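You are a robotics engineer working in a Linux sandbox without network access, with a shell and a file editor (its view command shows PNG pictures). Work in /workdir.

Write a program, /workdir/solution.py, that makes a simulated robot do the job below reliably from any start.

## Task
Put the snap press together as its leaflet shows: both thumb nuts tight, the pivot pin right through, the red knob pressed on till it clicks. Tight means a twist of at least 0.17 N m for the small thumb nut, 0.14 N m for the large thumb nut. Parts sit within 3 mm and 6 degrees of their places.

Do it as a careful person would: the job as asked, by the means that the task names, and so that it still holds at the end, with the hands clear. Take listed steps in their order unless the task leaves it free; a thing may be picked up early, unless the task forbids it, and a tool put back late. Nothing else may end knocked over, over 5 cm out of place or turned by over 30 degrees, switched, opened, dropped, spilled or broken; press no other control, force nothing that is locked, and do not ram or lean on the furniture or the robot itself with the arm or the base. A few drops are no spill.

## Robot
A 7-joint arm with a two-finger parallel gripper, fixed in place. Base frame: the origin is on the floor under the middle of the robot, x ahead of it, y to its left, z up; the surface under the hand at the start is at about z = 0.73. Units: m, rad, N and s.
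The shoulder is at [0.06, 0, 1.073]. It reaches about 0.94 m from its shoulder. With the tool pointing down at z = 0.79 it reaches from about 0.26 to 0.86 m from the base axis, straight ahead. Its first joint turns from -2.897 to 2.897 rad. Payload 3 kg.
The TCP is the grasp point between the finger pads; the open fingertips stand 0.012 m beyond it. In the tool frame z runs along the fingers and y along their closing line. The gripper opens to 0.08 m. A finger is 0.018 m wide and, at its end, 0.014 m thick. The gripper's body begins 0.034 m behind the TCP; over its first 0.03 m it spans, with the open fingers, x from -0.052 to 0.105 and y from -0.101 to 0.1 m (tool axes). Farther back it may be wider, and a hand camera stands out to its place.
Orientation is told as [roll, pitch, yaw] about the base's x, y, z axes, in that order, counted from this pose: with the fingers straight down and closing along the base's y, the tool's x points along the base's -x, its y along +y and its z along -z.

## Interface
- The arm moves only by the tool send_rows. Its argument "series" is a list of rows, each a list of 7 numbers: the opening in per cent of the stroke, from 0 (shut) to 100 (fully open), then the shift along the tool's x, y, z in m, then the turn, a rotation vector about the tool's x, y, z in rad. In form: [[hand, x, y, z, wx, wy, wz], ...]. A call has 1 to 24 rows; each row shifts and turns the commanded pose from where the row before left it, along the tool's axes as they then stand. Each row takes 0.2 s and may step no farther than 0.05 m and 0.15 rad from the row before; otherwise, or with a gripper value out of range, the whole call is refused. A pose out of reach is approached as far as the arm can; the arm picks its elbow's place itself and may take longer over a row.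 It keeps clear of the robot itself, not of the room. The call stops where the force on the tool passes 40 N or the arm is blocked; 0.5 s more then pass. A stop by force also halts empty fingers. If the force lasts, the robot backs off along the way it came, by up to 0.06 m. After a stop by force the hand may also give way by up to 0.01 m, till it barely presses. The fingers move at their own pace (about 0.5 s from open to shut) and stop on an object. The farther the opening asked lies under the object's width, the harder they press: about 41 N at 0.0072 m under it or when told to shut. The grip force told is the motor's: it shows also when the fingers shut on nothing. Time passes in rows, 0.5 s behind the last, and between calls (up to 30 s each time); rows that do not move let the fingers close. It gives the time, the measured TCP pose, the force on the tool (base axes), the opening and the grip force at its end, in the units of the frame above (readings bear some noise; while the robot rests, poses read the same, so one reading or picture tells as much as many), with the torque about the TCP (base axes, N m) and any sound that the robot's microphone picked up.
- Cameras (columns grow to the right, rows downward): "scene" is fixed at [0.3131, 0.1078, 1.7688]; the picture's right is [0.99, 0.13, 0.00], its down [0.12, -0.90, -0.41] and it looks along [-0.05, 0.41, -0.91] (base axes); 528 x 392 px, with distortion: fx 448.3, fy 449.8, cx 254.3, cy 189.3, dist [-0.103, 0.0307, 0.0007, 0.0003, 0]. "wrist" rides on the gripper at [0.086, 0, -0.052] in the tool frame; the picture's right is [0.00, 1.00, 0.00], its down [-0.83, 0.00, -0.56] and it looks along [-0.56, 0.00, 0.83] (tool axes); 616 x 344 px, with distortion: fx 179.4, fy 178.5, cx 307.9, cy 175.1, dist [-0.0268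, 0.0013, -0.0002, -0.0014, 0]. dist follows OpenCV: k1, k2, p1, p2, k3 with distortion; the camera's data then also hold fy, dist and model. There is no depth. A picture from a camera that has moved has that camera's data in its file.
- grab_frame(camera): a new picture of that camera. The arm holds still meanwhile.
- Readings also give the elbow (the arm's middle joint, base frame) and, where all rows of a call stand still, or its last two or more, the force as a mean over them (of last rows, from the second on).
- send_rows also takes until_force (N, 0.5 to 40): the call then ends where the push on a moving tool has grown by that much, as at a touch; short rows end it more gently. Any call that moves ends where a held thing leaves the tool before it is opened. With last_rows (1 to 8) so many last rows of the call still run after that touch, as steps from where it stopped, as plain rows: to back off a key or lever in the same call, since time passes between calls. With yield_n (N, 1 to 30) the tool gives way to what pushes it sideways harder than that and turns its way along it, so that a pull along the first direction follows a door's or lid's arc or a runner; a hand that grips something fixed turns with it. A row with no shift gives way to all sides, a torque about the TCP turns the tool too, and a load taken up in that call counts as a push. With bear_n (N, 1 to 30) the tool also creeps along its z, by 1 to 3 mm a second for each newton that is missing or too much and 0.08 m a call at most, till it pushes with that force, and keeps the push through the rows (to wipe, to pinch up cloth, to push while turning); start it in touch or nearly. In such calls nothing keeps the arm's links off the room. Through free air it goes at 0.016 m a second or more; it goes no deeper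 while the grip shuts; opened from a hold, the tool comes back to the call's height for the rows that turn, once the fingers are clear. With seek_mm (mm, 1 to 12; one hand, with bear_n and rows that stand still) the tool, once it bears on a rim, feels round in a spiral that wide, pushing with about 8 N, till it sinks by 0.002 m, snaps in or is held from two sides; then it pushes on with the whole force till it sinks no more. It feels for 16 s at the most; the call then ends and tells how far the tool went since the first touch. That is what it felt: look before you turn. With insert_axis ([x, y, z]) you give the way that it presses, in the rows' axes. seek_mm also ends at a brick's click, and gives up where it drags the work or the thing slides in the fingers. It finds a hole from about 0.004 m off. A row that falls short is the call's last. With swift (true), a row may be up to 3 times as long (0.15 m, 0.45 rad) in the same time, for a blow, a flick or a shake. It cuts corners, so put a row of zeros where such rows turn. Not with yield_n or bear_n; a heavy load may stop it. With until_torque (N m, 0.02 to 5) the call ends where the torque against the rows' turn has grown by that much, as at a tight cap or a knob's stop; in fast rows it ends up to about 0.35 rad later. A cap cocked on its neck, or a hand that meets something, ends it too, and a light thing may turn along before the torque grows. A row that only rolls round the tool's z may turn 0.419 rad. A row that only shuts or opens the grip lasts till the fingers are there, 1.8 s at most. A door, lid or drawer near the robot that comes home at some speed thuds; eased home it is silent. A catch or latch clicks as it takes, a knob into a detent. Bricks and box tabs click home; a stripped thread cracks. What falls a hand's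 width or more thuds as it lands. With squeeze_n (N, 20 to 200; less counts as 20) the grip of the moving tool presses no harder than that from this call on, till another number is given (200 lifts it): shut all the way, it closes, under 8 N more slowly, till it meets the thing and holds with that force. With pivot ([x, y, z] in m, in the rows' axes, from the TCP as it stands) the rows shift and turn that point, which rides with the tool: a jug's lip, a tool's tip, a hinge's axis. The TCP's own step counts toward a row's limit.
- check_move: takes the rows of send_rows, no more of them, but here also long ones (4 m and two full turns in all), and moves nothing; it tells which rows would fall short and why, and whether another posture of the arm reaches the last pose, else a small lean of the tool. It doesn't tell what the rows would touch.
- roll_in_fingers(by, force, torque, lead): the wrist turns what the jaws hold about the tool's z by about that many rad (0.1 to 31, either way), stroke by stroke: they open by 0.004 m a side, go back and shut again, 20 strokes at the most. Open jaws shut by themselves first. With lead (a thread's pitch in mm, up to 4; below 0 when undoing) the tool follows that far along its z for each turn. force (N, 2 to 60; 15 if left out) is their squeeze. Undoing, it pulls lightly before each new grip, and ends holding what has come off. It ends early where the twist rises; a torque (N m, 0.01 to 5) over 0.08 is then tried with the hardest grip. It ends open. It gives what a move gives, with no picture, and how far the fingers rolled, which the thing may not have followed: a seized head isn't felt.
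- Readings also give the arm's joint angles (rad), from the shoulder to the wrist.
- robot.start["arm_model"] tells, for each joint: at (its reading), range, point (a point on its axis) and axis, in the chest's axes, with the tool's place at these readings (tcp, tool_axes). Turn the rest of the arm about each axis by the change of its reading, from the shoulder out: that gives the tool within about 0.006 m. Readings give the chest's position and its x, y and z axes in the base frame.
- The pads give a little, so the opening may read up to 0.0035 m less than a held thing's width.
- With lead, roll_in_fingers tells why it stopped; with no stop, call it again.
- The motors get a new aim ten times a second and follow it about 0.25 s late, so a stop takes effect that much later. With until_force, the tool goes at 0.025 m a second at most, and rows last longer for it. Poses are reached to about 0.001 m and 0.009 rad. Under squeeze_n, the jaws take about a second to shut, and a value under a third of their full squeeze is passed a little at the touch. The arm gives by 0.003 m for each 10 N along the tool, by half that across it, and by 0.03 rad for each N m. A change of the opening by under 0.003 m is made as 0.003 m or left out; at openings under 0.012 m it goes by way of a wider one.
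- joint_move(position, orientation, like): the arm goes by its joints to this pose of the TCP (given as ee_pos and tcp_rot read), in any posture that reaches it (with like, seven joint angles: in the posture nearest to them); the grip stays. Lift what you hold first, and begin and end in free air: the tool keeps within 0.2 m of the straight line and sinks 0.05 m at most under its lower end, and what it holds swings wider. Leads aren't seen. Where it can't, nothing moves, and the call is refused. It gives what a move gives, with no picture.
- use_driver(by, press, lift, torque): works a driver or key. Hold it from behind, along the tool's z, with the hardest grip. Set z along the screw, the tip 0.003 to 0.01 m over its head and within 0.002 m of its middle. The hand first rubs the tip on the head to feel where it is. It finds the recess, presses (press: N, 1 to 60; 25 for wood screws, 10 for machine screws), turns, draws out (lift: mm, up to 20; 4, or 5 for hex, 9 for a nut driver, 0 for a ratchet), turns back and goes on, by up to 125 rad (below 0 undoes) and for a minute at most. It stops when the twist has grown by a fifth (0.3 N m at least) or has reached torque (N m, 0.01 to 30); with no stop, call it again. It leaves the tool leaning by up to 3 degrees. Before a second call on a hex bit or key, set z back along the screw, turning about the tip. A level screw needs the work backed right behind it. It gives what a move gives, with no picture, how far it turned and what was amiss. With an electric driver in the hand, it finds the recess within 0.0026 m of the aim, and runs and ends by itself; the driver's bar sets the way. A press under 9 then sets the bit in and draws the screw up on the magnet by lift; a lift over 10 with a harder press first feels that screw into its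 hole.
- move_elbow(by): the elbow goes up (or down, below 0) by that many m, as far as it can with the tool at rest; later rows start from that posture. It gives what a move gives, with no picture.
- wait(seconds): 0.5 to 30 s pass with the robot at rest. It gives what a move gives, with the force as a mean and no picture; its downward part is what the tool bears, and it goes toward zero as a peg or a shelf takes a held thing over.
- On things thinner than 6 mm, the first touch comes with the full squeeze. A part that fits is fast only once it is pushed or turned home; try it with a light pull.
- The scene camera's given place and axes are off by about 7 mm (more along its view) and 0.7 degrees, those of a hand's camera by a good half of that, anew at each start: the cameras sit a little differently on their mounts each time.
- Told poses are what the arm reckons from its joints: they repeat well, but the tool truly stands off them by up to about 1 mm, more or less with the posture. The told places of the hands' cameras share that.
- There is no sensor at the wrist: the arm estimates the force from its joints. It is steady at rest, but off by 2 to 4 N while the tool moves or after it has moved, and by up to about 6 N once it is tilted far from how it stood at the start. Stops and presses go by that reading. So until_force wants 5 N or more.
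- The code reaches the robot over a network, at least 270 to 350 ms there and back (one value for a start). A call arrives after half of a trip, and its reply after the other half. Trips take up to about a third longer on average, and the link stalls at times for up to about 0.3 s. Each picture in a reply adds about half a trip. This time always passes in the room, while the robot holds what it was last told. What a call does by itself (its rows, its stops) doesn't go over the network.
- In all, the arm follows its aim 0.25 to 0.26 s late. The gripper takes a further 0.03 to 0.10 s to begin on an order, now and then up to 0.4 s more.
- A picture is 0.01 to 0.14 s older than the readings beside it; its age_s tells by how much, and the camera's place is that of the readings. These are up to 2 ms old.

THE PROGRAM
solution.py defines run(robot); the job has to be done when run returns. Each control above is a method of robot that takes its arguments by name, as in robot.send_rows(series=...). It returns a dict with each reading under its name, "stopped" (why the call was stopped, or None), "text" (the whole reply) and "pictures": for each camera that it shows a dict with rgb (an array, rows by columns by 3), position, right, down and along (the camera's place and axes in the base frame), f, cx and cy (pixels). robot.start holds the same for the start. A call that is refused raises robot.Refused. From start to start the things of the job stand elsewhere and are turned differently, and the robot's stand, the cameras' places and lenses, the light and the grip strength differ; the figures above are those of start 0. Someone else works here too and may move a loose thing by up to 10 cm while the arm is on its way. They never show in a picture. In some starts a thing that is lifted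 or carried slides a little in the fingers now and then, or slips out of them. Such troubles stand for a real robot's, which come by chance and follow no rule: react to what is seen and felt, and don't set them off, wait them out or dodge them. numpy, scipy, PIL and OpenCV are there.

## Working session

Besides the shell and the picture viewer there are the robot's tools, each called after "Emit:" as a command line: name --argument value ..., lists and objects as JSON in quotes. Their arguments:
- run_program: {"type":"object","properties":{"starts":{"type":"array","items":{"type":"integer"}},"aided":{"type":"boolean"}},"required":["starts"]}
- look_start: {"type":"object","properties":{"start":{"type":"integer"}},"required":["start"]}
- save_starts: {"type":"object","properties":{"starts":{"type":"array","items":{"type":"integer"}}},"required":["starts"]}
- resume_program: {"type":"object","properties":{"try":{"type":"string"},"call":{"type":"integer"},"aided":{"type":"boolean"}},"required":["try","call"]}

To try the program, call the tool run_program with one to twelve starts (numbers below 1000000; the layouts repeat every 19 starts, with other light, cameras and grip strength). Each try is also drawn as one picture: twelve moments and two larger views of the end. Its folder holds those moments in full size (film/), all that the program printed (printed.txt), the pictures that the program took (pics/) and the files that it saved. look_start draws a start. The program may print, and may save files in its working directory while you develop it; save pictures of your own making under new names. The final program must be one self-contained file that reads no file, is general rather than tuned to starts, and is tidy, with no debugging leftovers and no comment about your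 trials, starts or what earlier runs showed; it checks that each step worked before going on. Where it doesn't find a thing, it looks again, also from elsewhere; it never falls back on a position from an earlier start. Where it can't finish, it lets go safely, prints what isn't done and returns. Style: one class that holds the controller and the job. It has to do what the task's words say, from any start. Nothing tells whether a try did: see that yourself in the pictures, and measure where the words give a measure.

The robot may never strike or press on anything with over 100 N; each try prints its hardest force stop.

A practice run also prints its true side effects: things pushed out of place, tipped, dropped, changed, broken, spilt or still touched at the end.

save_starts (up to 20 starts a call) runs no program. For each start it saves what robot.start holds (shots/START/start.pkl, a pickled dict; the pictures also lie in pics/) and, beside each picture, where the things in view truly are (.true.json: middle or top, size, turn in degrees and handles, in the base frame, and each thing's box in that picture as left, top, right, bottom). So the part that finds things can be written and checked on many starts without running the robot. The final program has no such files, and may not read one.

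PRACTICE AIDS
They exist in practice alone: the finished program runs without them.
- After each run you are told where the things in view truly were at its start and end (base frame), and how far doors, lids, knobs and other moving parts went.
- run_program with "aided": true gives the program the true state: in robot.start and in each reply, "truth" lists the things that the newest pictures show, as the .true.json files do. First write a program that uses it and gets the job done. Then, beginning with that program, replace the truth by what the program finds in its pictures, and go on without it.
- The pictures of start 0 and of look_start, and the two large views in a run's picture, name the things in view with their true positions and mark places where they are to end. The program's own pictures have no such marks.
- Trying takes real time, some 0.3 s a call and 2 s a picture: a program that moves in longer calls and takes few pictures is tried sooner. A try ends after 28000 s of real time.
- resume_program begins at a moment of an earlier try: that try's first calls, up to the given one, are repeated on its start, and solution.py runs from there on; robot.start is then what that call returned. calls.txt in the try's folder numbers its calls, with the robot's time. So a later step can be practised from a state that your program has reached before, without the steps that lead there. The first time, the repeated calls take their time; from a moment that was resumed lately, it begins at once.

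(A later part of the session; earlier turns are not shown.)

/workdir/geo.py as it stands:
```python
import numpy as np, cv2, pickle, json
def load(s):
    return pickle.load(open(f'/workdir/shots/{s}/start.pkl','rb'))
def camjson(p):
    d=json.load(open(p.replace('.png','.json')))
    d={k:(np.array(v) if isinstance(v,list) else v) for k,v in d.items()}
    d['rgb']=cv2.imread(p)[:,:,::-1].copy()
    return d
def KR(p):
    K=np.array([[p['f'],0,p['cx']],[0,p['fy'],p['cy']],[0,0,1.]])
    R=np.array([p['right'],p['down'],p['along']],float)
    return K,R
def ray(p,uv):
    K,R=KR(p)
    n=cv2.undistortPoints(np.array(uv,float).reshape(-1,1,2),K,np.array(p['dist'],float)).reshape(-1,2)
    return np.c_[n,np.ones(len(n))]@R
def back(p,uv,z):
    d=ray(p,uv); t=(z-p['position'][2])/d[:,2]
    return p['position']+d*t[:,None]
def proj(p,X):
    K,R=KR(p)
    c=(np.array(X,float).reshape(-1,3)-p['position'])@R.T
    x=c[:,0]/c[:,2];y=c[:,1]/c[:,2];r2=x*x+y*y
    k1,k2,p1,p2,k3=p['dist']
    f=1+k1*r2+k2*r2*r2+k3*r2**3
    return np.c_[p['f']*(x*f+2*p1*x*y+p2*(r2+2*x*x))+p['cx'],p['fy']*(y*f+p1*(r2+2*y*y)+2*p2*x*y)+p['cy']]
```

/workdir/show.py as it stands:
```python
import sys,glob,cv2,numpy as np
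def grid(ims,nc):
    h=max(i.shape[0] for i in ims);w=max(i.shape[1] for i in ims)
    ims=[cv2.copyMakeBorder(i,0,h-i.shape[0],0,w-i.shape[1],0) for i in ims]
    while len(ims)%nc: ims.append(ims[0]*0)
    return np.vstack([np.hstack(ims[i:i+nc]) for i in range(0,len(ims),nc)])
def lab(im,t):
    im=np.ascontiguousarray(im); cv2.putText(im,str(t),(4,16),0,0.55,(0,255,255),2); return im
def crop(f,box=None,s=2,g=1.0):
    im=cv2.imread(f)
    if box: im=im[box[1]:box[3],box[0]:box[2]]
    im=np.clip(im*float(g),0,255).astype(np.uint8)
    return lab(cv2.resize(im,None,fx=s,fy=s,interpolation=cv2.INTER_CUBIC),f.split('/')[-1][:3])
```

```bash
cd /workdir && cat src/c_see.py; cat tail.py; cat x1.py; cat mk.py; cat lg.py sm.py
```

```text
# ---------------------------------------------------------------- pictures

first = itemgetter(0)
GREYS = 'black', 'steel', 'mirror'
LIKELY, PROBABLE, SURE = 1.55, 1.9, 2.1
STANDING = 0.005, 0.005, 0.0002, 0.001, 0.001, 0.1
LYING = 0.005, 0.005, 0.002, 0.05, 0.05, 0.1
ASKEW = 0.004, 0.004, 0.004, 0.3, 0.3, 0.3
STILL = 0.005, 0.005, 0.0002, 0.01, 0.01, 0.1
UNSURE = 0.02, 0.02, 1e-5, 1e-5, 1e-5, 0.05
CELL = 0.003
GRIPPED = 0.0002, 0.0005, 0.0004, 0.002, 0.003, 0.002


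def make_view(picture):
    """A picture with its camera; blockers lists the (part, pose) pairs that hide things in it."""
    axes = Rotation.from_matrix(np.array([picture['right'], picture['down'], picture['along']]).T)
    image = cv2.GaussianBlur(picture['rgb'].astype(np.float32), (0, 0), 0.6)
    logs = np.log(image + 6)
    tints = np.dstack([logs[..., 0] - logs[..., 1], logs[..., 1] - logs[..., 2], logs[..., 1]])
    wood = (abs(tints[..., 0] - 0.35) < 0.2) & (abs(tints[..., 1] - 0.52) < 0.27)
    return SimpleNamespace(
        image=image, tints=tints - np.median(tints[wood if wood.any() else ~wood], 0), blockers=[],
        camera=pose(picture['position'], axes.as_matrix()), distortion=np.array(picture['dist'], float),
        focal=np.array([picture['f'], picture['fy']]), centre=np.array([picture['cx'], picture['cy']]))


def evidence(view, colour):
    """For each pixel, from -1 to 1, how well it shows the colour; tints count from the bench's wood."""
    red, yellow, light = view.tints.transpose(2, 0, 1)
    plain = np.minimum(0.22 - abs(red + 0.1), 0.25 - yellow) / 0.05
    grey = (-0.17 - yellow) / 0.08
    tests = {
        'blue': lambda: [(-0.33 - red) / 0.08, (-0.33 - yellow) / 0.1],
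        'green': lambda: [(-0.3 - red) / 0.1, (yellow + 0.3) / 0.08],
        'red': lambda: [(red - 0.6 * yellow - 0.42) / 0.1, (red - 0.12) / 0.08],
        'orange': lambda: [(red - 0.28 * yellow - 0.12) / 0.05, (0.45 - red + 0.6 * yellow) / 0.1],
        'brass': lambda: [(yellow - 0.22) / 0.1, (0.1 - red + 0.28 * yellow) / 0.05],
        'black': lambda: [plain, np.maximum((-0.75 - light) / 0.2, np.minimum(grey, 0.2 - light))],
        'steel': lambda: [plain, np.maximum(grey, np.minimum((-0.3 - light) / 0.2, 0))],
        'mirror': lambda: [plain, (light + 1.2) / 0.2, np.maximum(grey, np.minimum((-0.2 - light) / 0.2, 0.3))],
        'wood': lambda: [(0.13 - abs(red)) / 0.04, (0.22 - abs(yellow)) / 0.06, (light + 1.1) / 0.2]}
    return np.clip(np.minimum.reduce(tests[colour]()), -1, 1)


def project(view, points, camera=None):
    local = apply(invert(view.camera if camera is None else camera), points)
    depth = np.maximum(local[..., 2], 1e-3)
    x, y = np.clip(local[..., 0] / depth, -4, 4), np.clip(local[..., 1] / depth, -4, 4)
    k1, k2, p1, p2, k3 = view.distortion
    r2 = np.minimum(x * x + y * y, 6)
    gain = 1 + r2 * (k1 + r2 * (k2 + r2 * k3))
    return np.stack([x * gain + 2 * p1 * x * y + p2 * (r2 + 2 * x * x),
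                     y * gain + 2 * p2 * x * y + p1 * (r2 + 2 * y * y)], -1) * view.focal + view.centre


def back_project(view, pixels, height):
    """Where the rays of these pixels reach the height."""
    pixels = np.asarray(pixels, float)
    plain = cv2.undistortPoints(((pixels - view.centre) / view.focal).reshape(-1, 1, 2), np.eye(3), view.distortion)
    rays = np.c_[plain[:, 0], np.ones(len(plain))] @ view.camera[:3, :3].T
    points = view.camera[:3, 3] + rays * (height - view.camera[2, 3]) / np.minimum(rays[:, 2:], -1e-3)
    return points.reshape(*pixels.shape[:-1], 3)


def in_picture(view, pixels, margin=3):
    return ((pixels > margin) & (pixels < np.array(view.image.shape[1::-1]) - 1 - margin)).all(-1)


def in_sight(view, points, blockers=()):
    seen = in_picture(view, project(view, points))
    for part, frame in [*view.blockers, *blockers]:
        seen[seen] = ~hidden(part, frame, view.camera[:3, 3], points[seen])
    return seen


def silhouette(view, things, colours=None):
    """A mask of the (part, pose) pairs, or of their solids with one of these colours."""
    mask = np.zeros(view.image.shape[:2], np.uint8)
    for part, frame in things:
        for corners, coat in zip(part.corners, part.coats):
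            if colours is None or coat in ('any', *colours):
                pixels = project(view, apply(frame, corners))
                cv2.fillConvexPoly(mask, cv2.convexHull((pixels * 8).astype(np.int32)), 1, cv2.LINE_8, 3)
    return mask


def grown(mask, by):
    return cv2.dilate(mask, np.ones((2 * by + 1, 2 * by + 1)))


def level_grid(centre, half, step):
    offsets = np.arange(-half, half + 1) * step
    return centre + np.dstack([*np.meshgrid(offsets, offsets), np.zeros((len(offsets),) * 2)])


def from_above(views, maps, centre, half, step):
    """What each view's map shows at the points of a level grid."""
    coarse = level_grid(centre, half // 6 + 1, 6 * step)
    zoom = np.c_[np.eye(2) * 6, np.full(2, half - 6 * (half // 6 + 1))]
    return np.array([cv2.remap(image, cv2.warpAffine(project(view, coarse).astype(np.float32), zoom, (2 * half + 1,) * 2),
                               None, cv2.INTER_LINEAR) for view, image in zip(views, maps)])


def outline(view, part, frame, blockers=()):
    """Samples of the edges in sight: their points (part's frame), pixels, normals and weights."""
    edges = part.edges
    toward = apply(invert(frame), view.camera[:3, 3]) - edges[:, :3]
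    left, right = dot(toward, edges[:, 6:9]) > 0, dot(toward, edges[:, 9:12]) > 0
    edges = edges[(left != right) | (left & (edges[:, 12] > 0))]
    edges = edges[in_sight(view, apply(frame, edges[:, :3]), [(part, frame), *blockers])]
    points = edges[:, :3]
    pixels = project(view, apply(frame, points))
    runs = project(view, apply(frame, points + edges[:, 3:6] * edges[:, 14:])) - pixels
    return points, pixels, unit(runs[:, ::-1] * [-1, 1]), np.minimum(length(runs), 4)


def nearest_edges(view, pixels, normals, reach):
    """How far along each normal the picture has its likeliest edge, and how strong that is."""
    offsets = np.arange(-reach - 1, reach + 1.01, 0.5)
    across = pixels[:, None] + offsets[:, None] * normals[:, None]
    sideways = (normals[:, ::-1] * [0.7, -0.7])[:, None]
    profile = sum(cv2.remap(view.image, (across + side * sideways).astype(np.float32), None, cv2.INTER_CUBIC,
                            borderMode=cv2.BORDER_REPLICATE) for side in (-1, 0, 1)) / 3
    slope = length(profile[:, 2:] - profile[:, :-2])
    before, here, after, offsets = slope[:, :-2], slope[:, 1:-1], slope[:, 2:], offsets[2:-2]
    peaks = here * (here > before) * (here >= after)
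    best = np.arange(len(pixels)), (peaks * np.exp(-(offsets / reach) ** 2)).argmax(1)
    fine = 0.25 * (before - after)[best] / np.minimum((before - 2 * here + after)[best], -1e-6)
    return offsets[best[1]] + np.clip(fine, -0.5, 0.5), peaks[best]


def fit_edges(views, part, place, spreads, blockers=(), reaches=(4, 3, 2, 1.5, 1.5)):
    """Fits the part's edges to the pictures.

    place(values) gives the part's pose and the cameras' poses; spreads tells how far each value
    is expected from zero. Returns the values and the share of the outline that lies on an edge.
    """
    spreads = np.asarray(spreads, float)
    values, support = np.zeros(len(spreads)), 0.0
    for reach in reaches:
        frame, cameras = place(values)
        nudged = [place(values + 1e-5 * axis) for axis in np.eye(len(values))]
        found = []
        for i, view in enumerate(views):
            view.camera = cameras[i]
            points, pixels, normals, weights = outline(view, part, frame, blockers)
            if len(points):
                slopes = [((project(view, apply(other, points), moved[i]) - pixels) * normals).sum(1) / 1e-5
                          for other, moved in nudged]
                found.append(np.column_stack([*nearest_edges(view, pixels, normals, reach), weights, *slopes]))
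        if not found:
            return values, 0.0
        found = np.vstack(found)
        misses, strengths, weights, slopes = *found[:, :3].T, found[:, 3:]
        step = np.zeros(len(values))
        for _ in range(6):
            trust = weights * np.minimum(strengths / 25, 1) / (1 + ((misses - slopes @ step) * 4 / reach) ** 2)
            step = np.linalg.solve(slopes.T @ (slopes * trust[:, None]) + np.diag(spreads ** -2),
                                   slopes.T @ (trust * misses) - values / spreads ** 2)
        values = values + step
        support = weights @ ((abs(misses - slopes @ step) < 0.7) * np.minimum(strengths / 8, 1)) / (weights.sum() + 8)
    for view, camera in zip(views, place(values)[1]):
        view.camera = camera
    return values, support


def fit_pose(views, part, frame, spreads, known=(), reaches=(3, 2, 1.5, 1.5), axes=np.eye(3)):
    """The pose near frame that fits best; spreads are for shifts along the axes and turns about them."""
    cameras, middle = [view.camera for view in views], apply(frame, part.middle)

    def place(values):
        return pose(middle + axes @ values[:3], axes @ values[3:]) @ shifted(frame, -middle), cameras

    values, support = fit_edges(views, part, place, spreads, known, reaches)
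    fitted = place(values)[0]
    if part.round:
        fitted = fitted @ flat(0, 0, 0, -turn_of(invert(frame) @ fitted)[2])
    return fitted, support


def refit(view, part, frame, spreads, shifts, known, axes):
    """Like fit_pose, but it also starts from poses so shifted (mm), in case one fits clearly better."""
    fitted, support = fit_pose([view], part, frame, spreads, known, (2, 1.5, 1.5), axes)
    wider = np.maximum(spreads, [*np.ptp(shifts, axis=0) * MM / 5, 0, 0.02, 0])
    other, rival = max((fit_pose([view], part, shifted(frame, axes @ shift * MM), wider, known, axes=axes) for shift in shifts),
                       key=lambda fit: fit[1])
    return (other, rival) if rival > support + 0.07 else (fitted, support)


def clues(view, part, known):
    """The evidence of the part's colours, less what the hand and the known things account for."""
    covered, maps = silhouette(view, known) > 0, {}
    for colour in set(part.coats):
        clue = evidence(view, colour)
        clue[covered] = np.maximum(clue[covered], 0)
        alike = silhouette(view, view.blockers + known, GREYS if colour in GREYS else [colour])
        maps[colour] = np.where(grown(alike, 1), 0, clue)
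    return maps


def colour_fit(views, maps, part, frame):
    """How much of the silhouette shows the part's colours, less how much of its border does."""
    sums, areas = np.zeros(2), np.full(2, 20.0)
    for view, colours in zip(views, maps):
        shown = np.max([np.where(silhouette(view, [(part, frame)], [colour]), clue, -2) for colour, clue in colours.items()], 0)
        inner = np.uint8(shown > -2)
        around = grown(inner, 4) > grown(inner, 1)
        sums += shown[inner > 0].sum(), np.maximum(colours[part.coats[0]][around], 0).sum()
        areas += abs(shown[inner > 0]).sum(), around.sum()
    return (sums / areas) @ [1, -1]


def resting(part, rest, spot, yaw):
    """The part's pose in one of its rests, with its middle over the spot on the ground."""
    frame = flat(0, 0, 0, yaw) @ rest
    return on_ground(part, shifted(frame, spot - apply(frame, part.middle)), spot[2])


def on_ground(part, frame, ground):
    return shifted(frame, UP * (ground - apply(frame, np.vstack(part.corners))[:, 2].min()))


def toppled(part, frame, ground):
    """The pose in which the part comes to rest if it is let go on the ground at this one."""
    up = frame[2, :3]
    spin = flat(0, 0, 0, np.arctan2(-up[1], -up[0]) if part.round else 0)
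    up = max((apply(spin, rest[2, :3]) for rest in part.rests), key=lambda other: other @ up)
    corners = apply(frame, np.vstack(part.corners))
    foot = corners[corners[:, 2] < corners[:, 2].min() + 0.0003].mean(0)
    turn = Rotation.align_vectors([UP], [frame[:3, :3] @ up])[0].as_matrix()
    return on_ground(part, pose(foot, turn) @ shifted(frame, -foot), ground)


def turned_over(part, frame):
    """The pose of a round part with its main body in the same place, but end for end."""
    middle = part.corners[0].mean(0)
    return frame @ pose(middle, (np.pi, 0, 0)) @ pose(-middle)


def at_rest(part, frame, ground):
    """Whether the part lies on level ground of this height in one of its rests."""
    return any(abs(rest[2, 2] - frame[2, 2]) < 0.08 and abs(apply(resting(part, rest, ground * UP, 0), part.middle)[2]
                                                           - apply(frame, part.middle)[2]) < 0.002 for rest in part.rests)


def agreement(votes):
    """The common verdict of the views' votes; a vote against counts twice."""
    votes = np.minimum(votes, 2 * votes)
    return votes.sum(0) / (np.maximum(abs(votes), abs(votes) > 0.1).sum(0) + 0.7)


def guesses(views, maps, part, rest, centre, span):
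    """Poses in this rest on the ground round the centre whose slices agree best with the views' colours."""
    step = np.clip(part.radius / 15, 0.0025, 0.005)
    half, size = int(span / step), int(part.radius / step) + 4
    frame = resting(part, rest, np.zeros(3), 0.0)
    layers = []
    top = apply(frame, np.vstack(part.corners))[:, 2].max()
    for height in (min(0.25 * top, 0.012), 0.55 * top, 0.93 * top):
        points = apply(invert(frame), level_grid(height * UP, size, step))
        inside = outside_by(part, points) < step / 4
        for colour in maps[0]:
            inner = np.float32(inside[part.coats == colour].any(0))
            if inner.any():
                votes = from_above(views, [each[colour] for each in maps], centre + height * UP, half + size, step)
                border = grown(inner, 3) - grown(inner, 1)
                layers.append((agreement(votes), inner - border * inner.sum() / border.sum() / 2))
    area = sum((stamp > 0).sum() for _, stamp in layers)
    best, turned = np.full((2, 2 * half + 1, 2 * half + 1), -1.0)
    for yaw in [0.0] if part.round and abs(rest[2, 2]) > 0.99 else np.arange(0, 2 * np.pi, 1.6 * step / part.radius):
        turn = cv2.getRotationMatrix2D((size, size), -np.degrees(yaw), 1)
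        scores = sum(cv2.matchTemplate(level, cv2.warpAffine(stamp, turn, stamp.shape), cv2.TM_CCORR)
                     for level, stamp in layers) / area
        turned[scores > best], best = yaw, np.maximum(best, scores)
    peaks = (best == grown(best, 2)) & (best > 0.3)
    return [(score, resting(part, rest, spot, yaw))
            for score, spot, yaw in zip(best[peaks], level_grid(centre, half, step)[peaks], turned[peaks])]


def colour_volume(views, maps, part, known, centre, half):
    """How well the views agree that each cell (x, y, z) over the ground shows one of the part's colours."""
    maps = [np.max(list(each.values()), 0) for each in maps]
    strict = [np.minimum(clue, np.max(list(clues(view, part, []).values()), 0)) for view, clue in zip(views, maps)]
    layers = []
    for height in np.arange(0, 0.18, CELL):
< truncated lines 288-346 >
...)


def sunk_in(part, frame, known):
    """Whether the part would reach well into one of the known things."""
    return any((outside_by(other, apply(invert(place) @ frame, part.skin[::11])) < -0.004).mean(1).max() > 0.05
               for other, place in known)


def judge(views, maps, part, known, score, frame, spreads):
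    """Fits a guess to the views that show it best; gives its merit and the fitted pose."""
    middle, skin = apply(frame, part.middle), apply(frame, part.skin[::23])
    order = np.argsort([length(view.camera[:3, 3] - middle) - in_sight(view, skin, known).mean() for view in views])[:4]
    views, maps = [views[i] for i in order], [maps[i] for i in order]
    reaches = (6, 5, 4, 3, 2, 1.5) if part.radius > 0.04 else (4, 3, 3, 2, 2, 1.5) if spreads is ASKEW else (2, 2, 1.5)
    frame, support = fit_pose(views, part, frame, spreads, known, reaches)
    return score + 1.5 * support + 0.5 * colour_fit(views, maps, part, frame) - 0.1 * (spreads is not STANDING), frame


def search(views, part, known, areas, enough=SURE):
    """The merit of the likeliest pose of the part at rest on these (centre, span) areas, and that pose."""
    maps = [clues(view, part, known) for view in views]
    best = 0.0, None
    for number, rest in enumerate(part.rests):
        options = [(score - 0.4 * length(frame[:3, 3] - areas[0][0]), frame) for area in areas
                   for score, frame in guesses(views, maps, part, rest, *area)]
        options.sort(key=lambda option: -option[0])
        for score, frame in islice((option for option in options if not sunk_in(part, option[1], known)), 6):
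            middle = apply(frame, part.middle)
            for yaw in [0] if part.round and abs(rest[2, 2]) > 0.99 else [0, np.pi]:
                start = flat(*middle, yaw) @ shifted(frame, -middle)
                best = max(best, judge(views, maps, part, known, score, start, LYING if number else STANDING), key=first)
            if best[0] > enough:
                return best
    return best


def rummage(views, part, known, centre, span, seats=()):
    """Like search, for a part that may lean on other things, lie on top of them or sit at one of the seats."""
    maps, best = [clues(view, part, known) for view in views], (0.0, None)
    options = [(0.6, seat) for seat in seats]
    options += [option for option in stray_guesses(views, maps, part, known, centre, span) if not sunk_in(part, option[1], known)]
    for score, frame in options[:32]:
        best = max(best, (*judge(views, maps, part, known, score, frame, ASKEW), score), key=first)
    if best[0] and part.radius > 0.03:
        middle, score = best[1] @ pose(part.middle), best[2]
        along = np.eye(3)[np.ptp(part.skin, axis=0).argmax()]
        for by, over in product(np.linspace(-0.015, 0.015, 7), (0, np.pi)):
            frame = middle @ pose(by * along, (0, over, 0)) @ pose(-part.middle)
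            best = max(best, judge(views, maps, part, known, score, frame, ASKEW), key=first)
    return best[:2]


def top_is_up(view, part, frame):
    """Whether the upper face of a standing part shows its top's look: a step in brightness along the radius, or none."""
    inner, outer, contrast, on_top = part.mark
    radii = np.linspace(inner, outer, 16)
    points = np.array([circle(radius, part.skin[:, 2].max() / MM) for radius in radii]) * MM
    light = map_coordinates(view.tints[..., 2], project(view, apply(frame, points)).transpose(2, 0, 1)[::-1], order=1)
    steps = np.ptp(light - np.outer(radii, np.polyfit(radii, light, 1)[0]), axis=0)
    return (np.percentile(steps, 80) > contrast) == on_top


def strange_things(views, known, centre):
    """Points that no view shows as bare bench and that the known things don't explain."""
    maps = [np.where(grown(silhouette(view, view.blockers + known), 3), 0, -evidence(view, 'wood')) for view in views]
    points, standing = [], True
    for height in np.arange(0.005, 0.08, 0.012):
        votes = from_above(views, maps, centre + height * UP, 75, 0.008)
        standing = standing & (votes.sum(0) > 2.2) & (votes.min(0) > -0.5)
        points.append(level_grid(centre + height * UP, 75, 0.008)[standing])
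    return np.vstack(points)


# ================================================================ development only
import os, pickle, time, functools
np.set_printoptions(precision=2, suppress=True, linewidth=170)
LOG = open('log.txt', 'w'); JOINTS = open('joints.txt', 'w'); TILES = []; ME = [None]; NCALL = [0]
ALL = {p.name: p for p in (BASE, LEAFLET, STAND, *LEAFLET_ORDER)}
def log(*a): print(*a, file=LOG, flush=True)
def print(*a, **k): __import__('builtins').print(*a, **{'file': LOG, 'flush': True, **k})
def fmt(M): return f'{(M[:3,3]*1000).round(2)}{np.degrees(turn_of(M)).round(1)}'
def inp(M):
    me = ME[0]
    return fmt(invert(me.place_of(BASE)) @ M) if me and 'base' in me.things else fmt(M)
def tile(view, items, text, size=300):
    px = np.vstack([project(view, apply(F, S.edges[:, :3])) for S, F in items[:1]])
    if not len(px): return
    lo = np.maximum(px.min(0) - 14, 0).astype(int); hi = np.minimum(px.max(0) + 14, view.image.shape[1::-1]).astype(int)
    im = np.clip(view.image[lo[1]:hi[1], lo[0]:hi[0], ::-1] * 1.3, 0, 255).astype(np.uint8)
    if im.size == 0: return
    k = size / max(im.shape[:2]); im = cv2.resize(im, None, fx=k, fy=k, interpolation=cv2.INTER_CUBIC)
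    for p in outline(view, *items[0], items[1:])[1]:
        q = (p - lo + .5) * k - .5; cv2.circle(im, (int(q[0] * 8), int(q[1] * 8)), 5, (255, 0, 255), -1, cv2.LINE_AA, 3)
    out = np.zeros((size, size, 3), np.uint8); out[:min(size, im.shape[0]), :min(size, im.shape[1])] = im[:size, :size]
    cv2.putText(out, text, (2, 12), 0, 0.42, (0, 255, 255), 1); os.makedirs('tiles', exist_ok=True)
    TILES.append(0); cv2.imwrite(f'tile_{NCALL[0]:04d}_{len(TILES):03d}.jpg', out)
_fit_pose, _search, _colour_fit, _fit_edges = fit_pose, search, colour_fit, fit_edges; QUIET = [0]
def fit_pose(views, part, frame, spreads, known=(), *a, **k):
    F, s = _fit_pose(views, part, frame, spreads, known, *a, **k)
    if not QUIET[0]:
        T = ME[0].tool[:3, :3]; d = (apply(F, part.middle) - apply(frame, part.middle)) @ T * 1000
        r = np.degrees(turn_of(F @ invert(frame)) @ T)
        log(f'    fit {part.name} s={s:.2f} d(tool)={d} r={r.round(1)} -> {inp(F)}')
        tile(views[-1], [(part, F), *known], f'{NCALL[0]} {part.name} {s:.2f}')
    return F, s
_refit = refit
def refit(view, part, frame, spreads, shifts, known, axes):
    QUIET[0] += 1; t = time.process_time()
    s0 = _fit_pose([view], part, frame, spreads, known, (2, 1.5, 1.5), axes)[1]
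    F, s = _refit(view, part, frame, spreads, shifts, known, axes); QUIET[0] -= 1
    d = (apply(F, part.middle) - apply(frame, part.middle)) @ axes * 1000; r = np.degrees(turn_of(F @ invert(frame)) @ axes)
    log(f'    refit {part.name} s={s:.2f}' + (f' MOVED from {s0:.2f}' if s != s0 else '') + f' d={d} r={r.round(1)} -> {inp(F)} {time.process_time()-t:.1f}s')
    tile(view, [(part, F), *known], f'{NCALL[0]} {part.name} {s:.2f}')
    return F, s
def fit_edges(views, part, place, spreads, *a, **k):
    v, s = _fit_edges(views, part, place, spreads, *a, **k)
    if len(spreads) == 3: log(f'    register {s:.2f}', (-v @ ME[0].place_of(BASE)[:3, :3] * 1000).round(1))
    if len(spreads) > 6: log(f'    bundle {s:.2f}', (v * 1000).round(1))
    return v, s
def colour_fit(*a):
    c = _colour_fit(*a)
    if not QUIET[0]: log(f'    colour {c:.2f}')
    return c
TRUTH = {}
def versus(part, F):
    t = TRUTH.get(part.name)
    if t is None or F is None: return ''
    return f" TRUE off={(apply(F, part.middle) - t['centre']) * 1000} tilt {np.degrees(np.arccos(np.clip(F[2, 2], -1, 1))):.0f}/{t['tilt']} at {apply(invert(ME[0].place_of(BASE)), t['centre']) * 1000 if 'base' in ME[0].things else ''}"
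def quietly(f):
    def g(views, part, *a):
        QUIET[0] += 1; t = time.process_time()
        try: m, F = f(views, part, *a)
        finally: QUIET[0] -= 1
        log(f'    {f.__name__} {part.name} {m:.2f} {inp(F) if F is not None else None} {time.process_time()-t:.1f}s{versus(part, F)}'); return m, F
    return g
search, rummage = quietly(search), quietly(rummage)
class Spy:
    def __init__(s, robot): s.robot = robot; s.start = robot.start; s.Refused = robot.Refused
    def __getattr__(s, name):
        def call(**k):
            NCALL[0] += 1
            try: r = getattr(s.robot, name)(**k)
            except Exception as e: log('  REFUSED', name, str(e)[:300]); raise
            tr = r.get('truth') or []
            TRUTH.update({t['name']: t for t in (tr['things'] if isinstance(tr, dict) else tr)})
            if name == 'grab_frame':
                p = r['pictures'][k['camera']]
                pickle.dump((state(ME[0], True), {a: b for a, b in p.items() if a != 'rgb'}, r.get('truth')), open(f'look_{NCALL[0]:04d}.pkl', 'wb'))
                return r
            o = {a: b for a, b in k.items() if a != 'series'}
            if name == 'send_rows':
                print(NCALL[0], *r['ee_pos'], *r['tcp_rot'], *[l.split('[')[1].strip(']').replace(',', '') for l in r['text'].split('\n') if l.startswith('joint angles')], int('out of reach' in r['text']), file=JOINTS, flush=True)
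            if 'ee_pos' in r and name != 'wait':
                T = pose(r['ee_pos'], Rotation.from_euler('xyz', r['tcp_rot']).as_matrix() @ FINGERS_DOWN)
                me = ME[0]; P = invert(me.place_of(BASE)) if me and 'base' in me.things else np.eye(4)
                odd = [l for l in r['text'].split('\n') if l.split(':')[0] not in ('stops so far', 'hardest press of base, trunk or arm so far', 'mean force',"joints allow a turn about the tool's z of",'time_s','ee_pos','tcp_rot','contact_force','torque','width','finger_force','joint angles','elbow','chest position','chest axes')]
                log(f"  #{NCALL[0]} t{r['time_s']:.0f} {name if name != 'send_rows' else len(k['series'])} {o or ''} p={apply(P, T[:3,3])*1000} F={(P[:3,:3] @ r['contact_force']).round(1)} Tz={r['torque'][2]:.2f} w={r['width']*1000:.1f}/{r['finger_force']:.0f} {(r['stopped'] or '').split('; the commanded pose now')[0].replace('the force on the tool changed by as much as was asked','TOUCH')} {' '.join(l for l in odd if l != r['stopped'] and l != 'stopped: %s' % r['stopped'])[:400]}")
            return r
        return call
def state(me, small=False):
    d = {k: v for k, v in vars(me).items() if k != 'robot' and not (small and k == 'clutter')}
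    d['things'] = {n: f for n, (p, f) in me.things.items()}; d['held'] = me.held and me.held.name
    return d
def save(me, label):
    pickle.dump((NCALL[0], state(me)), open(f'state_{NCALL[0]:04d}.pkl', 'wb')); log(f'== {label} state {NCALL[0]}')
def restore(me, blob):
    NCALL[0], d = pickle.loads(blob); vars(me).update(d)
    me.things = {n: (ALL[n], f) for n, f in d['things'].items()}; me.held = d['held'] and ALL[d['held']]
def wrap(name):
    f = getattr(PressBuilder, name)
    @functools.wraps(f)
    def g(me, *a, **k):
        t = time.process_time(); label = name + ' ' + ' '.join(getattr(x, 'name', '') for x in a)
        if name in SAVED: save(me, label)
        try: r = f(me, *a, **k)
        except RuntimeError as e: log(' !!', label, e); raise
        if name == 'check_ends' and not r: log(f'== ENDS {a[0].name} turned')
        if name == 'track': log(f'    track {a[0].name}{versus(a[0], r)}')
        if name == 'inspect': log(f'    seat {a[0].name}{versus(a[0], me.place_of(a[0]))}')
        if name in ('advance', 'inspect'): log(f'    {name} -> {1000*(r if name == "advance" else r[0]):.1f}')
        if hasattr(r, 'hold'):
            l = np.degrees(length(tool_angles(r.goal @ r.hold)[0])); h = np.degrees(tool_angles(invert(me.place_of(BASE)) @ r.goal @ r.hold)[1]) - 90
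            log(f' {label}: cost {r.cost:.2f} w{r.width*1000:.0f} hold {r.hold[:3,3]*1000} goal {inp(r.goal)} lean {l:.0f} heading {h:.0f} ({time.process_time()-t:.1f}s)')
        return r
    setattr(PressBuilder, name, g)
SAVED = 'tighten', 'fit', 'find', 'press_on', 'push_through', 'recover', 'park', 'roll_over', 'fetch'
for _n in SAVED + ('plan', 'parking', 'advance', 'inspect', 'work', 'track', 'check_ends'):
    if hasattr(PressBuilder, _n): wrap(_n)
def begin(robot):
    me = ME[0] = PressBuilder.__new__(PressBuilder)
    if BLOB: me.robot = Spy(robot); restore(me, BLOB); ('ee_pos' in robot.start) and me.take_in(robot.start); vars(me).setdefault('command', me.tool); vars(me).setdefault('shunned', []); vars(me).setdefault('strayed', set())
    else: me.__init__(Spy(robot))
    return me
def run(robot):
    me = begin(robot)
    try: me.build()
    finally: save(me, 'end')
import sys,glob
# mk.py experiment.py [state.pkl]   |   mk.py final
s=''.join(open(f).read() for f in sorted(glob.glob('/workdir/src/*.py')))
if sys.argv[1]!='final':
    s+=open('/workdir/tail.py').read()+'BLOB = %r\n'%(open(sys.argv[2],'rb').read() if len(sys.argv)>2 else None)+open(sys.argv[1]).read()
open('/workdir/solution.py','w').write(s);compile(s,'s','exec')
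import sys,re
# lg.py run from to [regex]
d=sys.argv[1];a,b=int(sys.argv[2]),int(sys.argv[3]);pat=sys.argv[4] if len(sys.argv)>4 else '.'
n=0
for l in open(f'/workdir/runs/{d}/log.txt'):
    m=re.match(r'  #(\d+)',l)
    if m: n=int(m.group(1))
    if a<=n<=b and re.search(pat,l):
        l=re.sub(r'\s+',' ',l.strip()).replace('[ ','[').replace(' ]',']').replace("'",'').replace('. ',' ').replace('.]',']').replace('roll_in_fingers','ROLL').replace('until_force','uf')
        l=re.sub(r'(\d\.\d\d)\d+',r'\1',l)
        print(re.sub(r'\(the readings are.*|; the commanded pose.*|stops so far.*|hardest press of.*','',l)[:210])
import sys,re,glob
# summary of each step: time, inspect values
for d in sorted(glob.glob(f'/workdir/runs/{sys.argv[1]}*')):
    print('---',d.split('/')[-1]);cur=None;out=[];t=0
    for l in open(d+'/log.txt'):
        m=re.match(r'  #\d+ t(\d+)',l)
        if m: t=int(m.group(1))
        if l.startswith('=='):
            w=l.split();out.append([f"{w[1]} {' '.join(w[2:-2])} #{w[-1]} t{t}:"])
        elif out:
            if 'inspect ->' in l: out[-1].append('i'+l.split()[-1]+f'({sup},{col})')
            elif 'advance ->' in l: out[-1].append('a'+l.split()[-1])
            elif 'seek_mm' in l: out[-1].append('SEEK')
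            elif 'until_torque' in l: out[-1].append('T' if 'torque grew' in l else 't')
            elif l.startswith(' !!') and 'work' not in l: out[-1].append('!!')
            elif l.startswith(' parking'): pass
            elif l.startswith(' plan'): cost=l.split('cost ')[1].split()[0]
            m=re.search(r'fit .* s=([\d.]+)',l)
            if m: sup=m.group(1)[1:]
            if 'MOVED' in l: out[-1].append('M'+re.sub(r'\s+',',',re.search(r'd=\[\s*(.*?)\s*\]',l).group(1)))
            if 'colour' in l: col=l.split()[-1].replace('0.','.')
    for o in out:
        s=' '.join(o)
        if re.search(sys.argv[2] if len(sys.argv)>2 else '.',s): print(s[:420])
```

```bash
cd /workdir && ls runs | tail -12; cat t15.py; grep -n 'force on the tool\|force stop\|passed' runs/024_start3*/log.txt | grep -v TOUCH | grep -v 024_start37 | cut -c1-260 | head -30
```

```text
023_start11
023_start8
024_start29
024_start30
024_start31
024_start32
024_start33
024_start34
024_start35
024_start36
024_start37
024_start38
exec(open('dev.py').read())
# can the planner bring each part to its seat from each stable rest?
run=sys.argv[1]
import re
L=open(f'runs/{run}/log.txt').read()
ns=sorted(int(f[-8:-4]) for f in glob.glob(f'runs/{run}/look_*.pkl'))
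rng=np.random.default_rng(1)
def simulate(me,part):
        out=[];t=time.time()
        def lean(F,r): return round(np.degrees(length(tool_angles(F@r.hold)[0])))
        def park(p,r):
            g=toppled(p,on_ground(p,r.goal,me.ground),me.ground)
            out.append(f'park {p.name[:9]} {r.cost:.1f} ({lean(me.place_of(p),r)},{lean(r.goal,r)}) tip{np.degrees(length(turn_of(invert(g)@r.goal))):.0f} z{g[2,2]:.1f}');me.note(p,g)
        def roll(p,r):
            out.append(f'roll {r.cost:.1f} ({lean(me.place_of(p),r)},{lean(r.goal,r)})');me.note(p,toppled(p,r.goal,me.ground))
        def pick(p,r,leeway): out.append(f'FETCH {r.cost:.1f} w{r.width*1000:.0f} ({lean(me.place_of(p),r)},{lean(r.goal,r)})');me.pending=(p,toppled(p,r.goal,me.ground))
        me.park,me.roll_over,me.pick,me.set_down,me.find=park,roll,pick,lambda g:0,lambda p:me.note(*me.pending)
        try: r=me.prepare(part);out.append(f'direct {r.cost:.1f} ({lean(me.place_of(part),r)},{lean(r.goal,r)})')
        except RuntimeError as e: out.append(str(e))
        return '; '.join(out)+f' {time.time()-t:.0f}s'
if __name__=='__main__':
  for part in ([PARTS[k] for k in sys.argv[2:]] or LEAFLET_ORDER):
    k=int(re.findall(rf'== fit {part.name} state (\d+)',L)[0])
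    rests=list(part.rests[1:])
    if part is PIN: rests=part.rests
    for rest in rests:
        me,_=look(run,[n for n in ns if n>k][0]);me.shunned=[];me.strayed=set()
        spot=me.free_spot(me.obstacles(part));F=resting(part,rest,spot,rng.uniform(0,6.28));me.note(part,F)
        print(part.name,(-rest[2,:3]).round(1),simulate(me,part),flush=True)
runs/024_start30/log.txt:166:  #120 t254 13  p=[-118.56 -115.78   29.87] F=[ 2.3 -1.9  0.4] Tz=-0.04 w=79.8/0 stopped in row 13: the force on the tool passed its limit at 40 N (the readings are from after the stop); the commanded pose is now the measured one s
runs/024_start30/log.txt:168: !! check_ends small thumb nut the way is blocked: stopped in row 13: the force on the tool passed its limit at 40 N (the readings are from after the stop); the commanded pose is now the measured one
runs/024_start30/log.txt:169: !! fit small thumb nut the way is blocked: stopped in row 13: the force on the tool passed its limit at 40 N (the readings are from after the stop); the commanded pose is now the measured one
runs/024_start30/log.txt:170: !! work  the way is blocked: stopped in row 13: the force on the tool passed its limit at 40 N (the readings are from after the stop); the commanded pose is now the measured one
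runs/024_start30/log.txt:171:Setback: the way is blocked: stopped in row 13: the force on the tool passed its limit at 40 N (the readings are from after the stop); the commanded pose is now the measured one
runs/024_start30/log.txt:176:  #124 t264 12  p=[ -96.86 -129.15   29.87] F=[ 0.3 -3.1  2.5] Tz=0.05 w=79.8/0 stopped in row 12: the force on the tool passed its limit at 40 N (the readings are from after the stop); the commanded pose is now the measured one st
runs/024_start30/log.txt:178: !! check_ends small thumb nut the way is blocked: stopped in row 12: the force on the tool passed its limit at 40 N (the readings are from after the stop); the commanded pose is now the measured one
runs/024_start30/log.txt:179: !! fit small thumb nut the way is blocked: stopped in row 12: the force on the tool passed its limit at 40 N (the readings are from after the stop); the commanded pose is now the measured one
runs/024_start30/log.txt:180: !! work  the way is blocked: stopped in row 12: the force on the tool passed its limit at 40 N (the readings are from after the stop); the commanded pose is now the measured one
runs/024_start30/log.txt:181:Setback: the way is blocked: stopped in row 12: the force on the tool passed its limit at 40 N (the readings are from after the stop); the commanded pose is now the measured one
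runs/024_start31/log.txt:257:  #185 t403 24  p=[-0.88 56.51 51.88] F=[-1.   1.6 -0.2] Tz=-0.13 w=34.8/0 stopped in row 10: the force on the tool passed its limit at 40 N (the readings are from after the stop); the commanded pose is now the measured one stops s
runs/024_start32/log.txt:202:  #143 t319 24  p=[-1.84 56.05 52.19] F=[-0.3  0.8  0.3] Tz=0.05 w=34.7/0 stopped in row 18: the force on the tool passed its limit at 40 N (the readings are from after the stop); the commanded pose is now the measured one stops so
runs/024_start34/log.txt:228:  #164 t410 24  p=[-0.16 55.11 53.28] F=[-1.7 -6.1  2. ] Tz=0.09 w=23.5/20 stopped in row 9: the force on the tool passed its limit at 40 N (the readings are from after the stop); the commanded pose is now the measured one stops so
runs/024_start35/log.txt:54:  #41 t100 3  p=[-198.38 -190.49   21.05] F=[ 1.  -1.1  1.1] Tz=-0.21 w=44.1/0 stopped in row 1: the force on the tool passed its limit at 40 N (the readings are from after the stop); the commanded pose is now the measured one stops
runs/024_start38/log.txt:250:  #178 t413 24  p=[-0.58 55.75 54.95] F=[ 0.1 -6.4  5.5] Tz=-0.08 w=23.5/18 stopped in row 11: the force on the tool passed its limit at 40 N (the readings are from after the stop); the commanded pose is now the measured one stops 
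```

```bash
cd /workdir && cat dev.py; cat fk.py | head -40
```

```text
import os
os.environ['OMP_NUM_THREADS']=os.environ['OPENBLAS_NUM_THREADS']='1'
import sys,glob,json,pickle,time
for f in sorted(glob.glob('/workdir/src/*.py')): exec(compile(open(f).read(),f,'exec'))
from show import grid,lab,crop
from geo import camjson
np.set_printoptions(precision=2,suppress=True,linewidth=170)
NAMES={'holder':'die holder','die':'lower die','guide':'hem guide','small':'small thumb nut','head':'press head','large':'large thumb nut','spring':'return spring','ram':'press ram','lever':'press lever','pin':'pivot pin','knob':'palm knob'}
def truth(s): return {t['name']:t for t in json.load(open(f'/workdir/shots/{s%19}/pics/000_scene.true.json'))['things']}
def draw(view,items,scale=3,box=None,pad=25,gain=1.0,size=None):
    if box is None:
        px=np.vstack([project(view,apply(F,np.vstack(S.corners))) for S,F in items[:1]])
        box=(*np.maximum(px.min(0)-pad,0).astype(int),*np.minimum(px.max(0)+pad,view.image.shape[1::-1]).astype(int))
    im=np.clip(view.image[box[1]:box[3],box[0]:box[2],::-1]*gain,0,255).astype(np.uint8)
    if im.size==0: return np.zeros((10,10,3),np.uint8)
    if size: scale=size/max(im.shape[:2])
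    im=cv2.resize(im,None,fx=scale,fy=scale,interpolation=cv2.INTER_CUBIC)
    for S,F in items:
        for p in outline(view,S,F,[it for it in items if it[1] is not F])[1]:
            q=(p-box[:2]+.5)*scale-.5
            cv2.circle(im,(int(q[0]*8),int(q[1]*8)),6,(255,0,255),-1,cv2.LINE_AA,3)
    return im

PARTS=dict(head=HEAD,guide=GUIDE,large=LARGE_NUT,knob=KNOB,lever=LEVER,holder=HOLDER,pin=PIN,small=SMALL_NUT,die=DIE,ram=RAM,spring=SPRING)
def load_survey(s,run='008'):
    T,out=pickle.load(open(f'/workdir/runs/{run}_start{s}/survey.pkl','rb'))
    views=[make_view(p) for p,_,_ in out];M=invert(out[0][1])@views[0].camera
    for v,(p,tool,w) in zip(views,out): v.blockers=hand_shapes(tool,w);v.tool=tool
    def place(x): return T@pose(x[:3],x[3:6]),[v.tool@M@pose(x[6:9],x[9:]) for v in views]
    x,sup=fit_edges(views,BASE,place,[.02,.02,.01,.003,.003,.1]+[.004]*3+[.01]*3,reaches=(14,10,8,6,4,3,2,1.5,1.5))
    return place(x)[0],views
ALL={p.name:p for p in (BASE,LEAFLET,STAND,*LEAFLET_ORDER)}
def fmt(M): return f'{(M[:3,3]*1000).round(2)}{np.degrees(turn_of(M)).round(1)}'
def state(run,n):
    st=pickle.load(open(f'/workdir/runs/{run}/state_{n:04d}.pkl','rb'))[1];st['things']={k:(ALL[k],f) for k,f in st['things'].items()};return SimpleNamespace(**st)
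def look(run,n):
    """the state and the view at the grab_frame call n"""
    st,j,tr=pickle.load(open(f'/workdir/runs/{run}/look_{n:04d}.pkl','rb'));st['things']={k:(ALL[k],f) for k,f in st['things'].items()}
    st['held']=st['held'] and ALL[st['held']];me=PressBuilder.__new__(PressBuilder);vars(me).update(st);me.truth=tr;me.clutter=np.zeros((0,3))
    for f in glob.glob(f'/workdir/runs/{run}/pics/*.json'):
        if 'true' in f: continue
        q=json.load(open(f))
        if np.allclose(q['position'],j['position'],atol=1e-6) and q.get('age_s')==j.get('age_s'): break
    else: raise KeyError(n)
    j['rgb']=cv2.imread(f[:-4]+'png')[...,::-1].copy();v=make_view(j);v.file=f[:-4]+'png'
    if 'wrist' in f: v.tool=me.tool;v.camera=me.tool@me.mount;v.blockers=hand_shapes(me.tool,me.width)
    return me,v
def fk(q,s=0):
    st=pickle.load(open(f'/workdir/shots/{s%19}/start.pkl','rb'));m=st['arm_model'];c=np.array(st['chest position'])
    M=pose(c);out=[]
    for i in range(7):
        p,a=np.array(m['point'][i]),np.array(m['axis'][i])
        out.append((apply(M,p),M[:3,:3]@a))
        M=M@pose(p,a*(q[i]-m['at'][i]))@pose(-p)
    return out,apply(M,m['tcp'])
```

```bash
cd /workdir && python3 lg.py 024_start30 110 135 | cut -c1-200; echo; python3 lg.py 024_start31 178 192 | cut -c1-200; echo;  python3 lg.py 024_start32 138 146 | cut -c1-200; grep -h 'hardest' runs/024_start3[0-9]/printed.txt | head -3
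```

```text
#110 t219 4 p=[-66.8 -55.44 146.8] F=[0.8 -1.4 -1.4] Tz=-0.18 w=0.0/33
== find small thumb nut state 110
#111 t224 14 p=[-66.88 -54.95 157.2] F=[0.2 -1.1 -0.6] Tz=-0.19 w=79.8/0
#114 t230 19 p=[-67.44 -54.66 139.3] F=[0.4 -1.1 -1.6] Tz=-0.15 w=79.8/0
#117 t237 19 p=[-67.01 -54.81 139.5] F=[-0.1 -2.1 -0.5] Tz=0.04 w=79.8/0
colour 0.83
colour 0.89
colour 0.95
search small thumb nut 2.83 [-83.19 -80.64 -0.45][0 -0 45] 0.9s
rummage small thumb nut 2.42 [-82.91 -80.84 -0.23][-1.4 0.2 122.3] 7.5s
== fit small thumb nut state 119
#120 t254 13 p=[-118.56 -115.78 29.87] F=[2.3 -1.9 0.4] Tz=-0.04 w=79.8/0 stopped in row 13: the force on the tool passed its limit at 40 N 
#121 t255 3 p=[-111.78 -108.15 68.47] F=[-0.1 -1.3 -1] Tz=-0.17 w=79.8/0 
!! check_ends small thumb nut the way is blocked: stopped in row 13: the force on the tool passed its limit at 40 N 
!! fit small thumb nut the way is blocked: stopped in row 13: the force on the tool passed its limit at 40 N 
!! work the way is blocked: stopped in row 13: the force on the tool passed its limit at 40 N 
Setback: the way is blocked: stopped in row 13: the force on the tool passed its limit at 40 N 
== recover state 121
#122 t257 3 p=[-111.92 -108.15 68.17] F=[-0.1 -1.2 -0.9] Tz=-0.16 w=79.8/0 
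#123 t258 4 p=[-111.65 -107.88 118.48] F=[0.4 -1.1 -1.6] Tz=-0.14 w=79.8/0 
== fit small thumb nut state 123
#124 t264 12 p=[-96.86 -129.15 29.87] F=[0.3 -3.1 2.5] Tz=0.05 w=79.8/0 stopped in row 12: the force on the tool passed its limit at 40 N 
#125 t265 3 p=[-96.02 -128.6 65.47] F=[0.6 -1.8 -1.4] Tz=0.00 w=79.8/0 
!! check_ends small thumb nut the way is blocked: stopped in row 12: the force on the tool passed its limit at 40 N 
!! fit small thumb nut the way is blocked: stopped in row 12: the force on the tool passed its limit at 40 N 
!! work the way is blocked: stopped in row 12: the force on the tool passed its limit at 40 N 
Setback: the way is blocked: stopped in row 12: the force on the tool passed its limit at 40 N 
== recover state 125
#126 t267 3 p=[-96.09 -128.67 65.57] F=[0.6 -1.8 -1.3] Tz=0.00 w=79.8/0 
#127 t268 4 p=[-95.82 -128.82 116.17] F=[2.1 -0.1 -1.6] Tz=-0.10 w=79.8/0 
== fit small thumb nut state 127
#128 t275 11 p=[-117.85 -115.21 14.27] F=[1.8 -1.6 -0.3] Tz=-0.15 w=79.8/0 
fit small thumb nut s=0.19 d(tool)=[0.38 -0.05 -0] r=[0 0 0] -> [-82.96 -80.34 -0.45][0 -0 45]
!! check_ends small thumb nut the small thumb nut is not where it was
!! fit small thumb nut the small thumb nut is not where it was
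!! work the small thumb nut is not where it was
Setback: the small thumb nut is not where it was
== recover state 130
#131 t279 3 p=[-117.92 -115.28 13.17] F=[2.2 -1.5 0.2] Tz=-0.05 w=79.8/0 
#132 t280 4 p=[-118.22 -116 63.17] F=[1.8 -2.1 -3] Tz=0.10 w=79.8/0 
== find small thumb nut state 132
#133 t286 24 p=[-87.81 -85.34 129.49] F=[1.8 -0.4 -2.1] Tz=-0.16 w=79.8/0 
#134 t288 5 p=[-83.15 -80.39 138.19] F=[-0.5 -2.5 -0.4] Tz=0.16 w=79.8/0 

#178 t386 14 p=[-0.78 55.11 52.98] F=[-1 3 -2.1] Tz=0.07 w=35.1/0
#179 t388 3 p=[-0.47 54.72 88.28] F=[-0.8 0.6 0.1] Tz=-0.04 w=35.1/0
register 0.83 [-0.7 -0.2 -0.8]
refit small thumb nut s=0.88 d=[0.05 0.01 1.41] r=[-0 0 0] -> [0.05 55.98 27.41][-0 0 -30.3] 0.2s
colour 0.97
seat small thumb nut
inspect -> 1.4
#182 t392 6 p=[-1.17 56.01 63.98] F=[0.9 1 -0] Tz=0.02 w=35.1/0
#183 t394 5 {uf: 7} p=[-0.88 56.01 51.88] F=[-1.2 -0.2 0.7] Tz=0.11 w=35.1/0
advance -> 0.2
#184 t401 24 p=[-0.78 56.01 52.08] F=[0.5 2.8 -0.8] Tz=0.04 w=24.1/19
#185 t403 24 p=[-0.88 56.51 51.88] F=[-1 1.6 -0.2] Tz=-0.13 w=34.8/0 stopped in row 10: the force on the tool passed its limit at 40 N 
#186 t407 13 p=[-1.18 55.51 58.58] F=[-0.1 0.8 1] Tz=-0.23 w=29.9/0 
#187 t409 5 {uf: 7} p=[-0.88 55.31 46.78] F=[-0.8 1.8 0.1] Tz=-0.10 w=29.9/0 
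advance -> 0.5
#188 t410 3 p=[-0.28 55.41 46.88] F=[1.4 1.5 0.2] Tz=-0.15 w=24.4/27 
#189 t414 10 {until_torque: 0.26} p=[-0.38 55.41 46.78] F=[-0.9 2.4 -1.7] Tz=0.08 w=24.4/27 stopped in row 9: the torque grew by the amount asked
#190 t415 3 p=[-0.38 55.41 46.78] F=[-0.6 2.2 -1.7] Tz=0.10 w=29.3/0 
#191 t417 3 p=[-0.28 55.41 46.78] F=[0.8 0.9 -0.4] Tz=-0.05 w=29.3/0 
#192 t418 3 p=[-0.28 55.51 46.58] F=[1.5 0.8 1.4] Tz=-0.02 w=24.1/27 

#138 t308 3 p=[-0.64 56.21 89.69] F=[0.5 1.2 -2.2] Tz=-0.01 w=34.7/0
register 0.76 [-0.6 -0 -0.4]
refit small thumb nut s=0.85 d=[0.01 -0.18 1.45] r=[0 0 0] -> [0.14 55.88 27.45][0 0 45.3] 0.2s
colour 0.98
seat small thumb nut
inspect -> 1.4
#141 t313 6 p=[-0.71 55.61 63.69] F=[-1.4 0.8 1.4] Tz=-0.03 w=34.7/0
#142 t315 5 {uf: 7} p=[-0.35 56.26 52.19] F=[-2.5 0.7 2.2] Tz=0.14 w=34.7/0
advance -> 0.2
#143 t319 24 p=[-1.84 56.05 52.19] F=[-0.3 0.8 0.3] Tz=0.05 w=34.7/0 stopped in row 18: the force on the tool passed its limit at 40 N 
#144 t323 12 p=[-1.34 56.25 59.59] F=[0.1 -0.8 -0.6] Tz=0.01 w=29.7/0 
#145 t324 5 {uf: 7} p=[-0.57 55.63 46.89] F=[-1.7 1.3 0.4] Tz=0.17 w=29.7/0 
advance -> 0.3
#146 t326 3 p=[-0.07 55.7 47.19] F=[0.7 1.6 0] Tz=0.12 w=23.8/40 
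```

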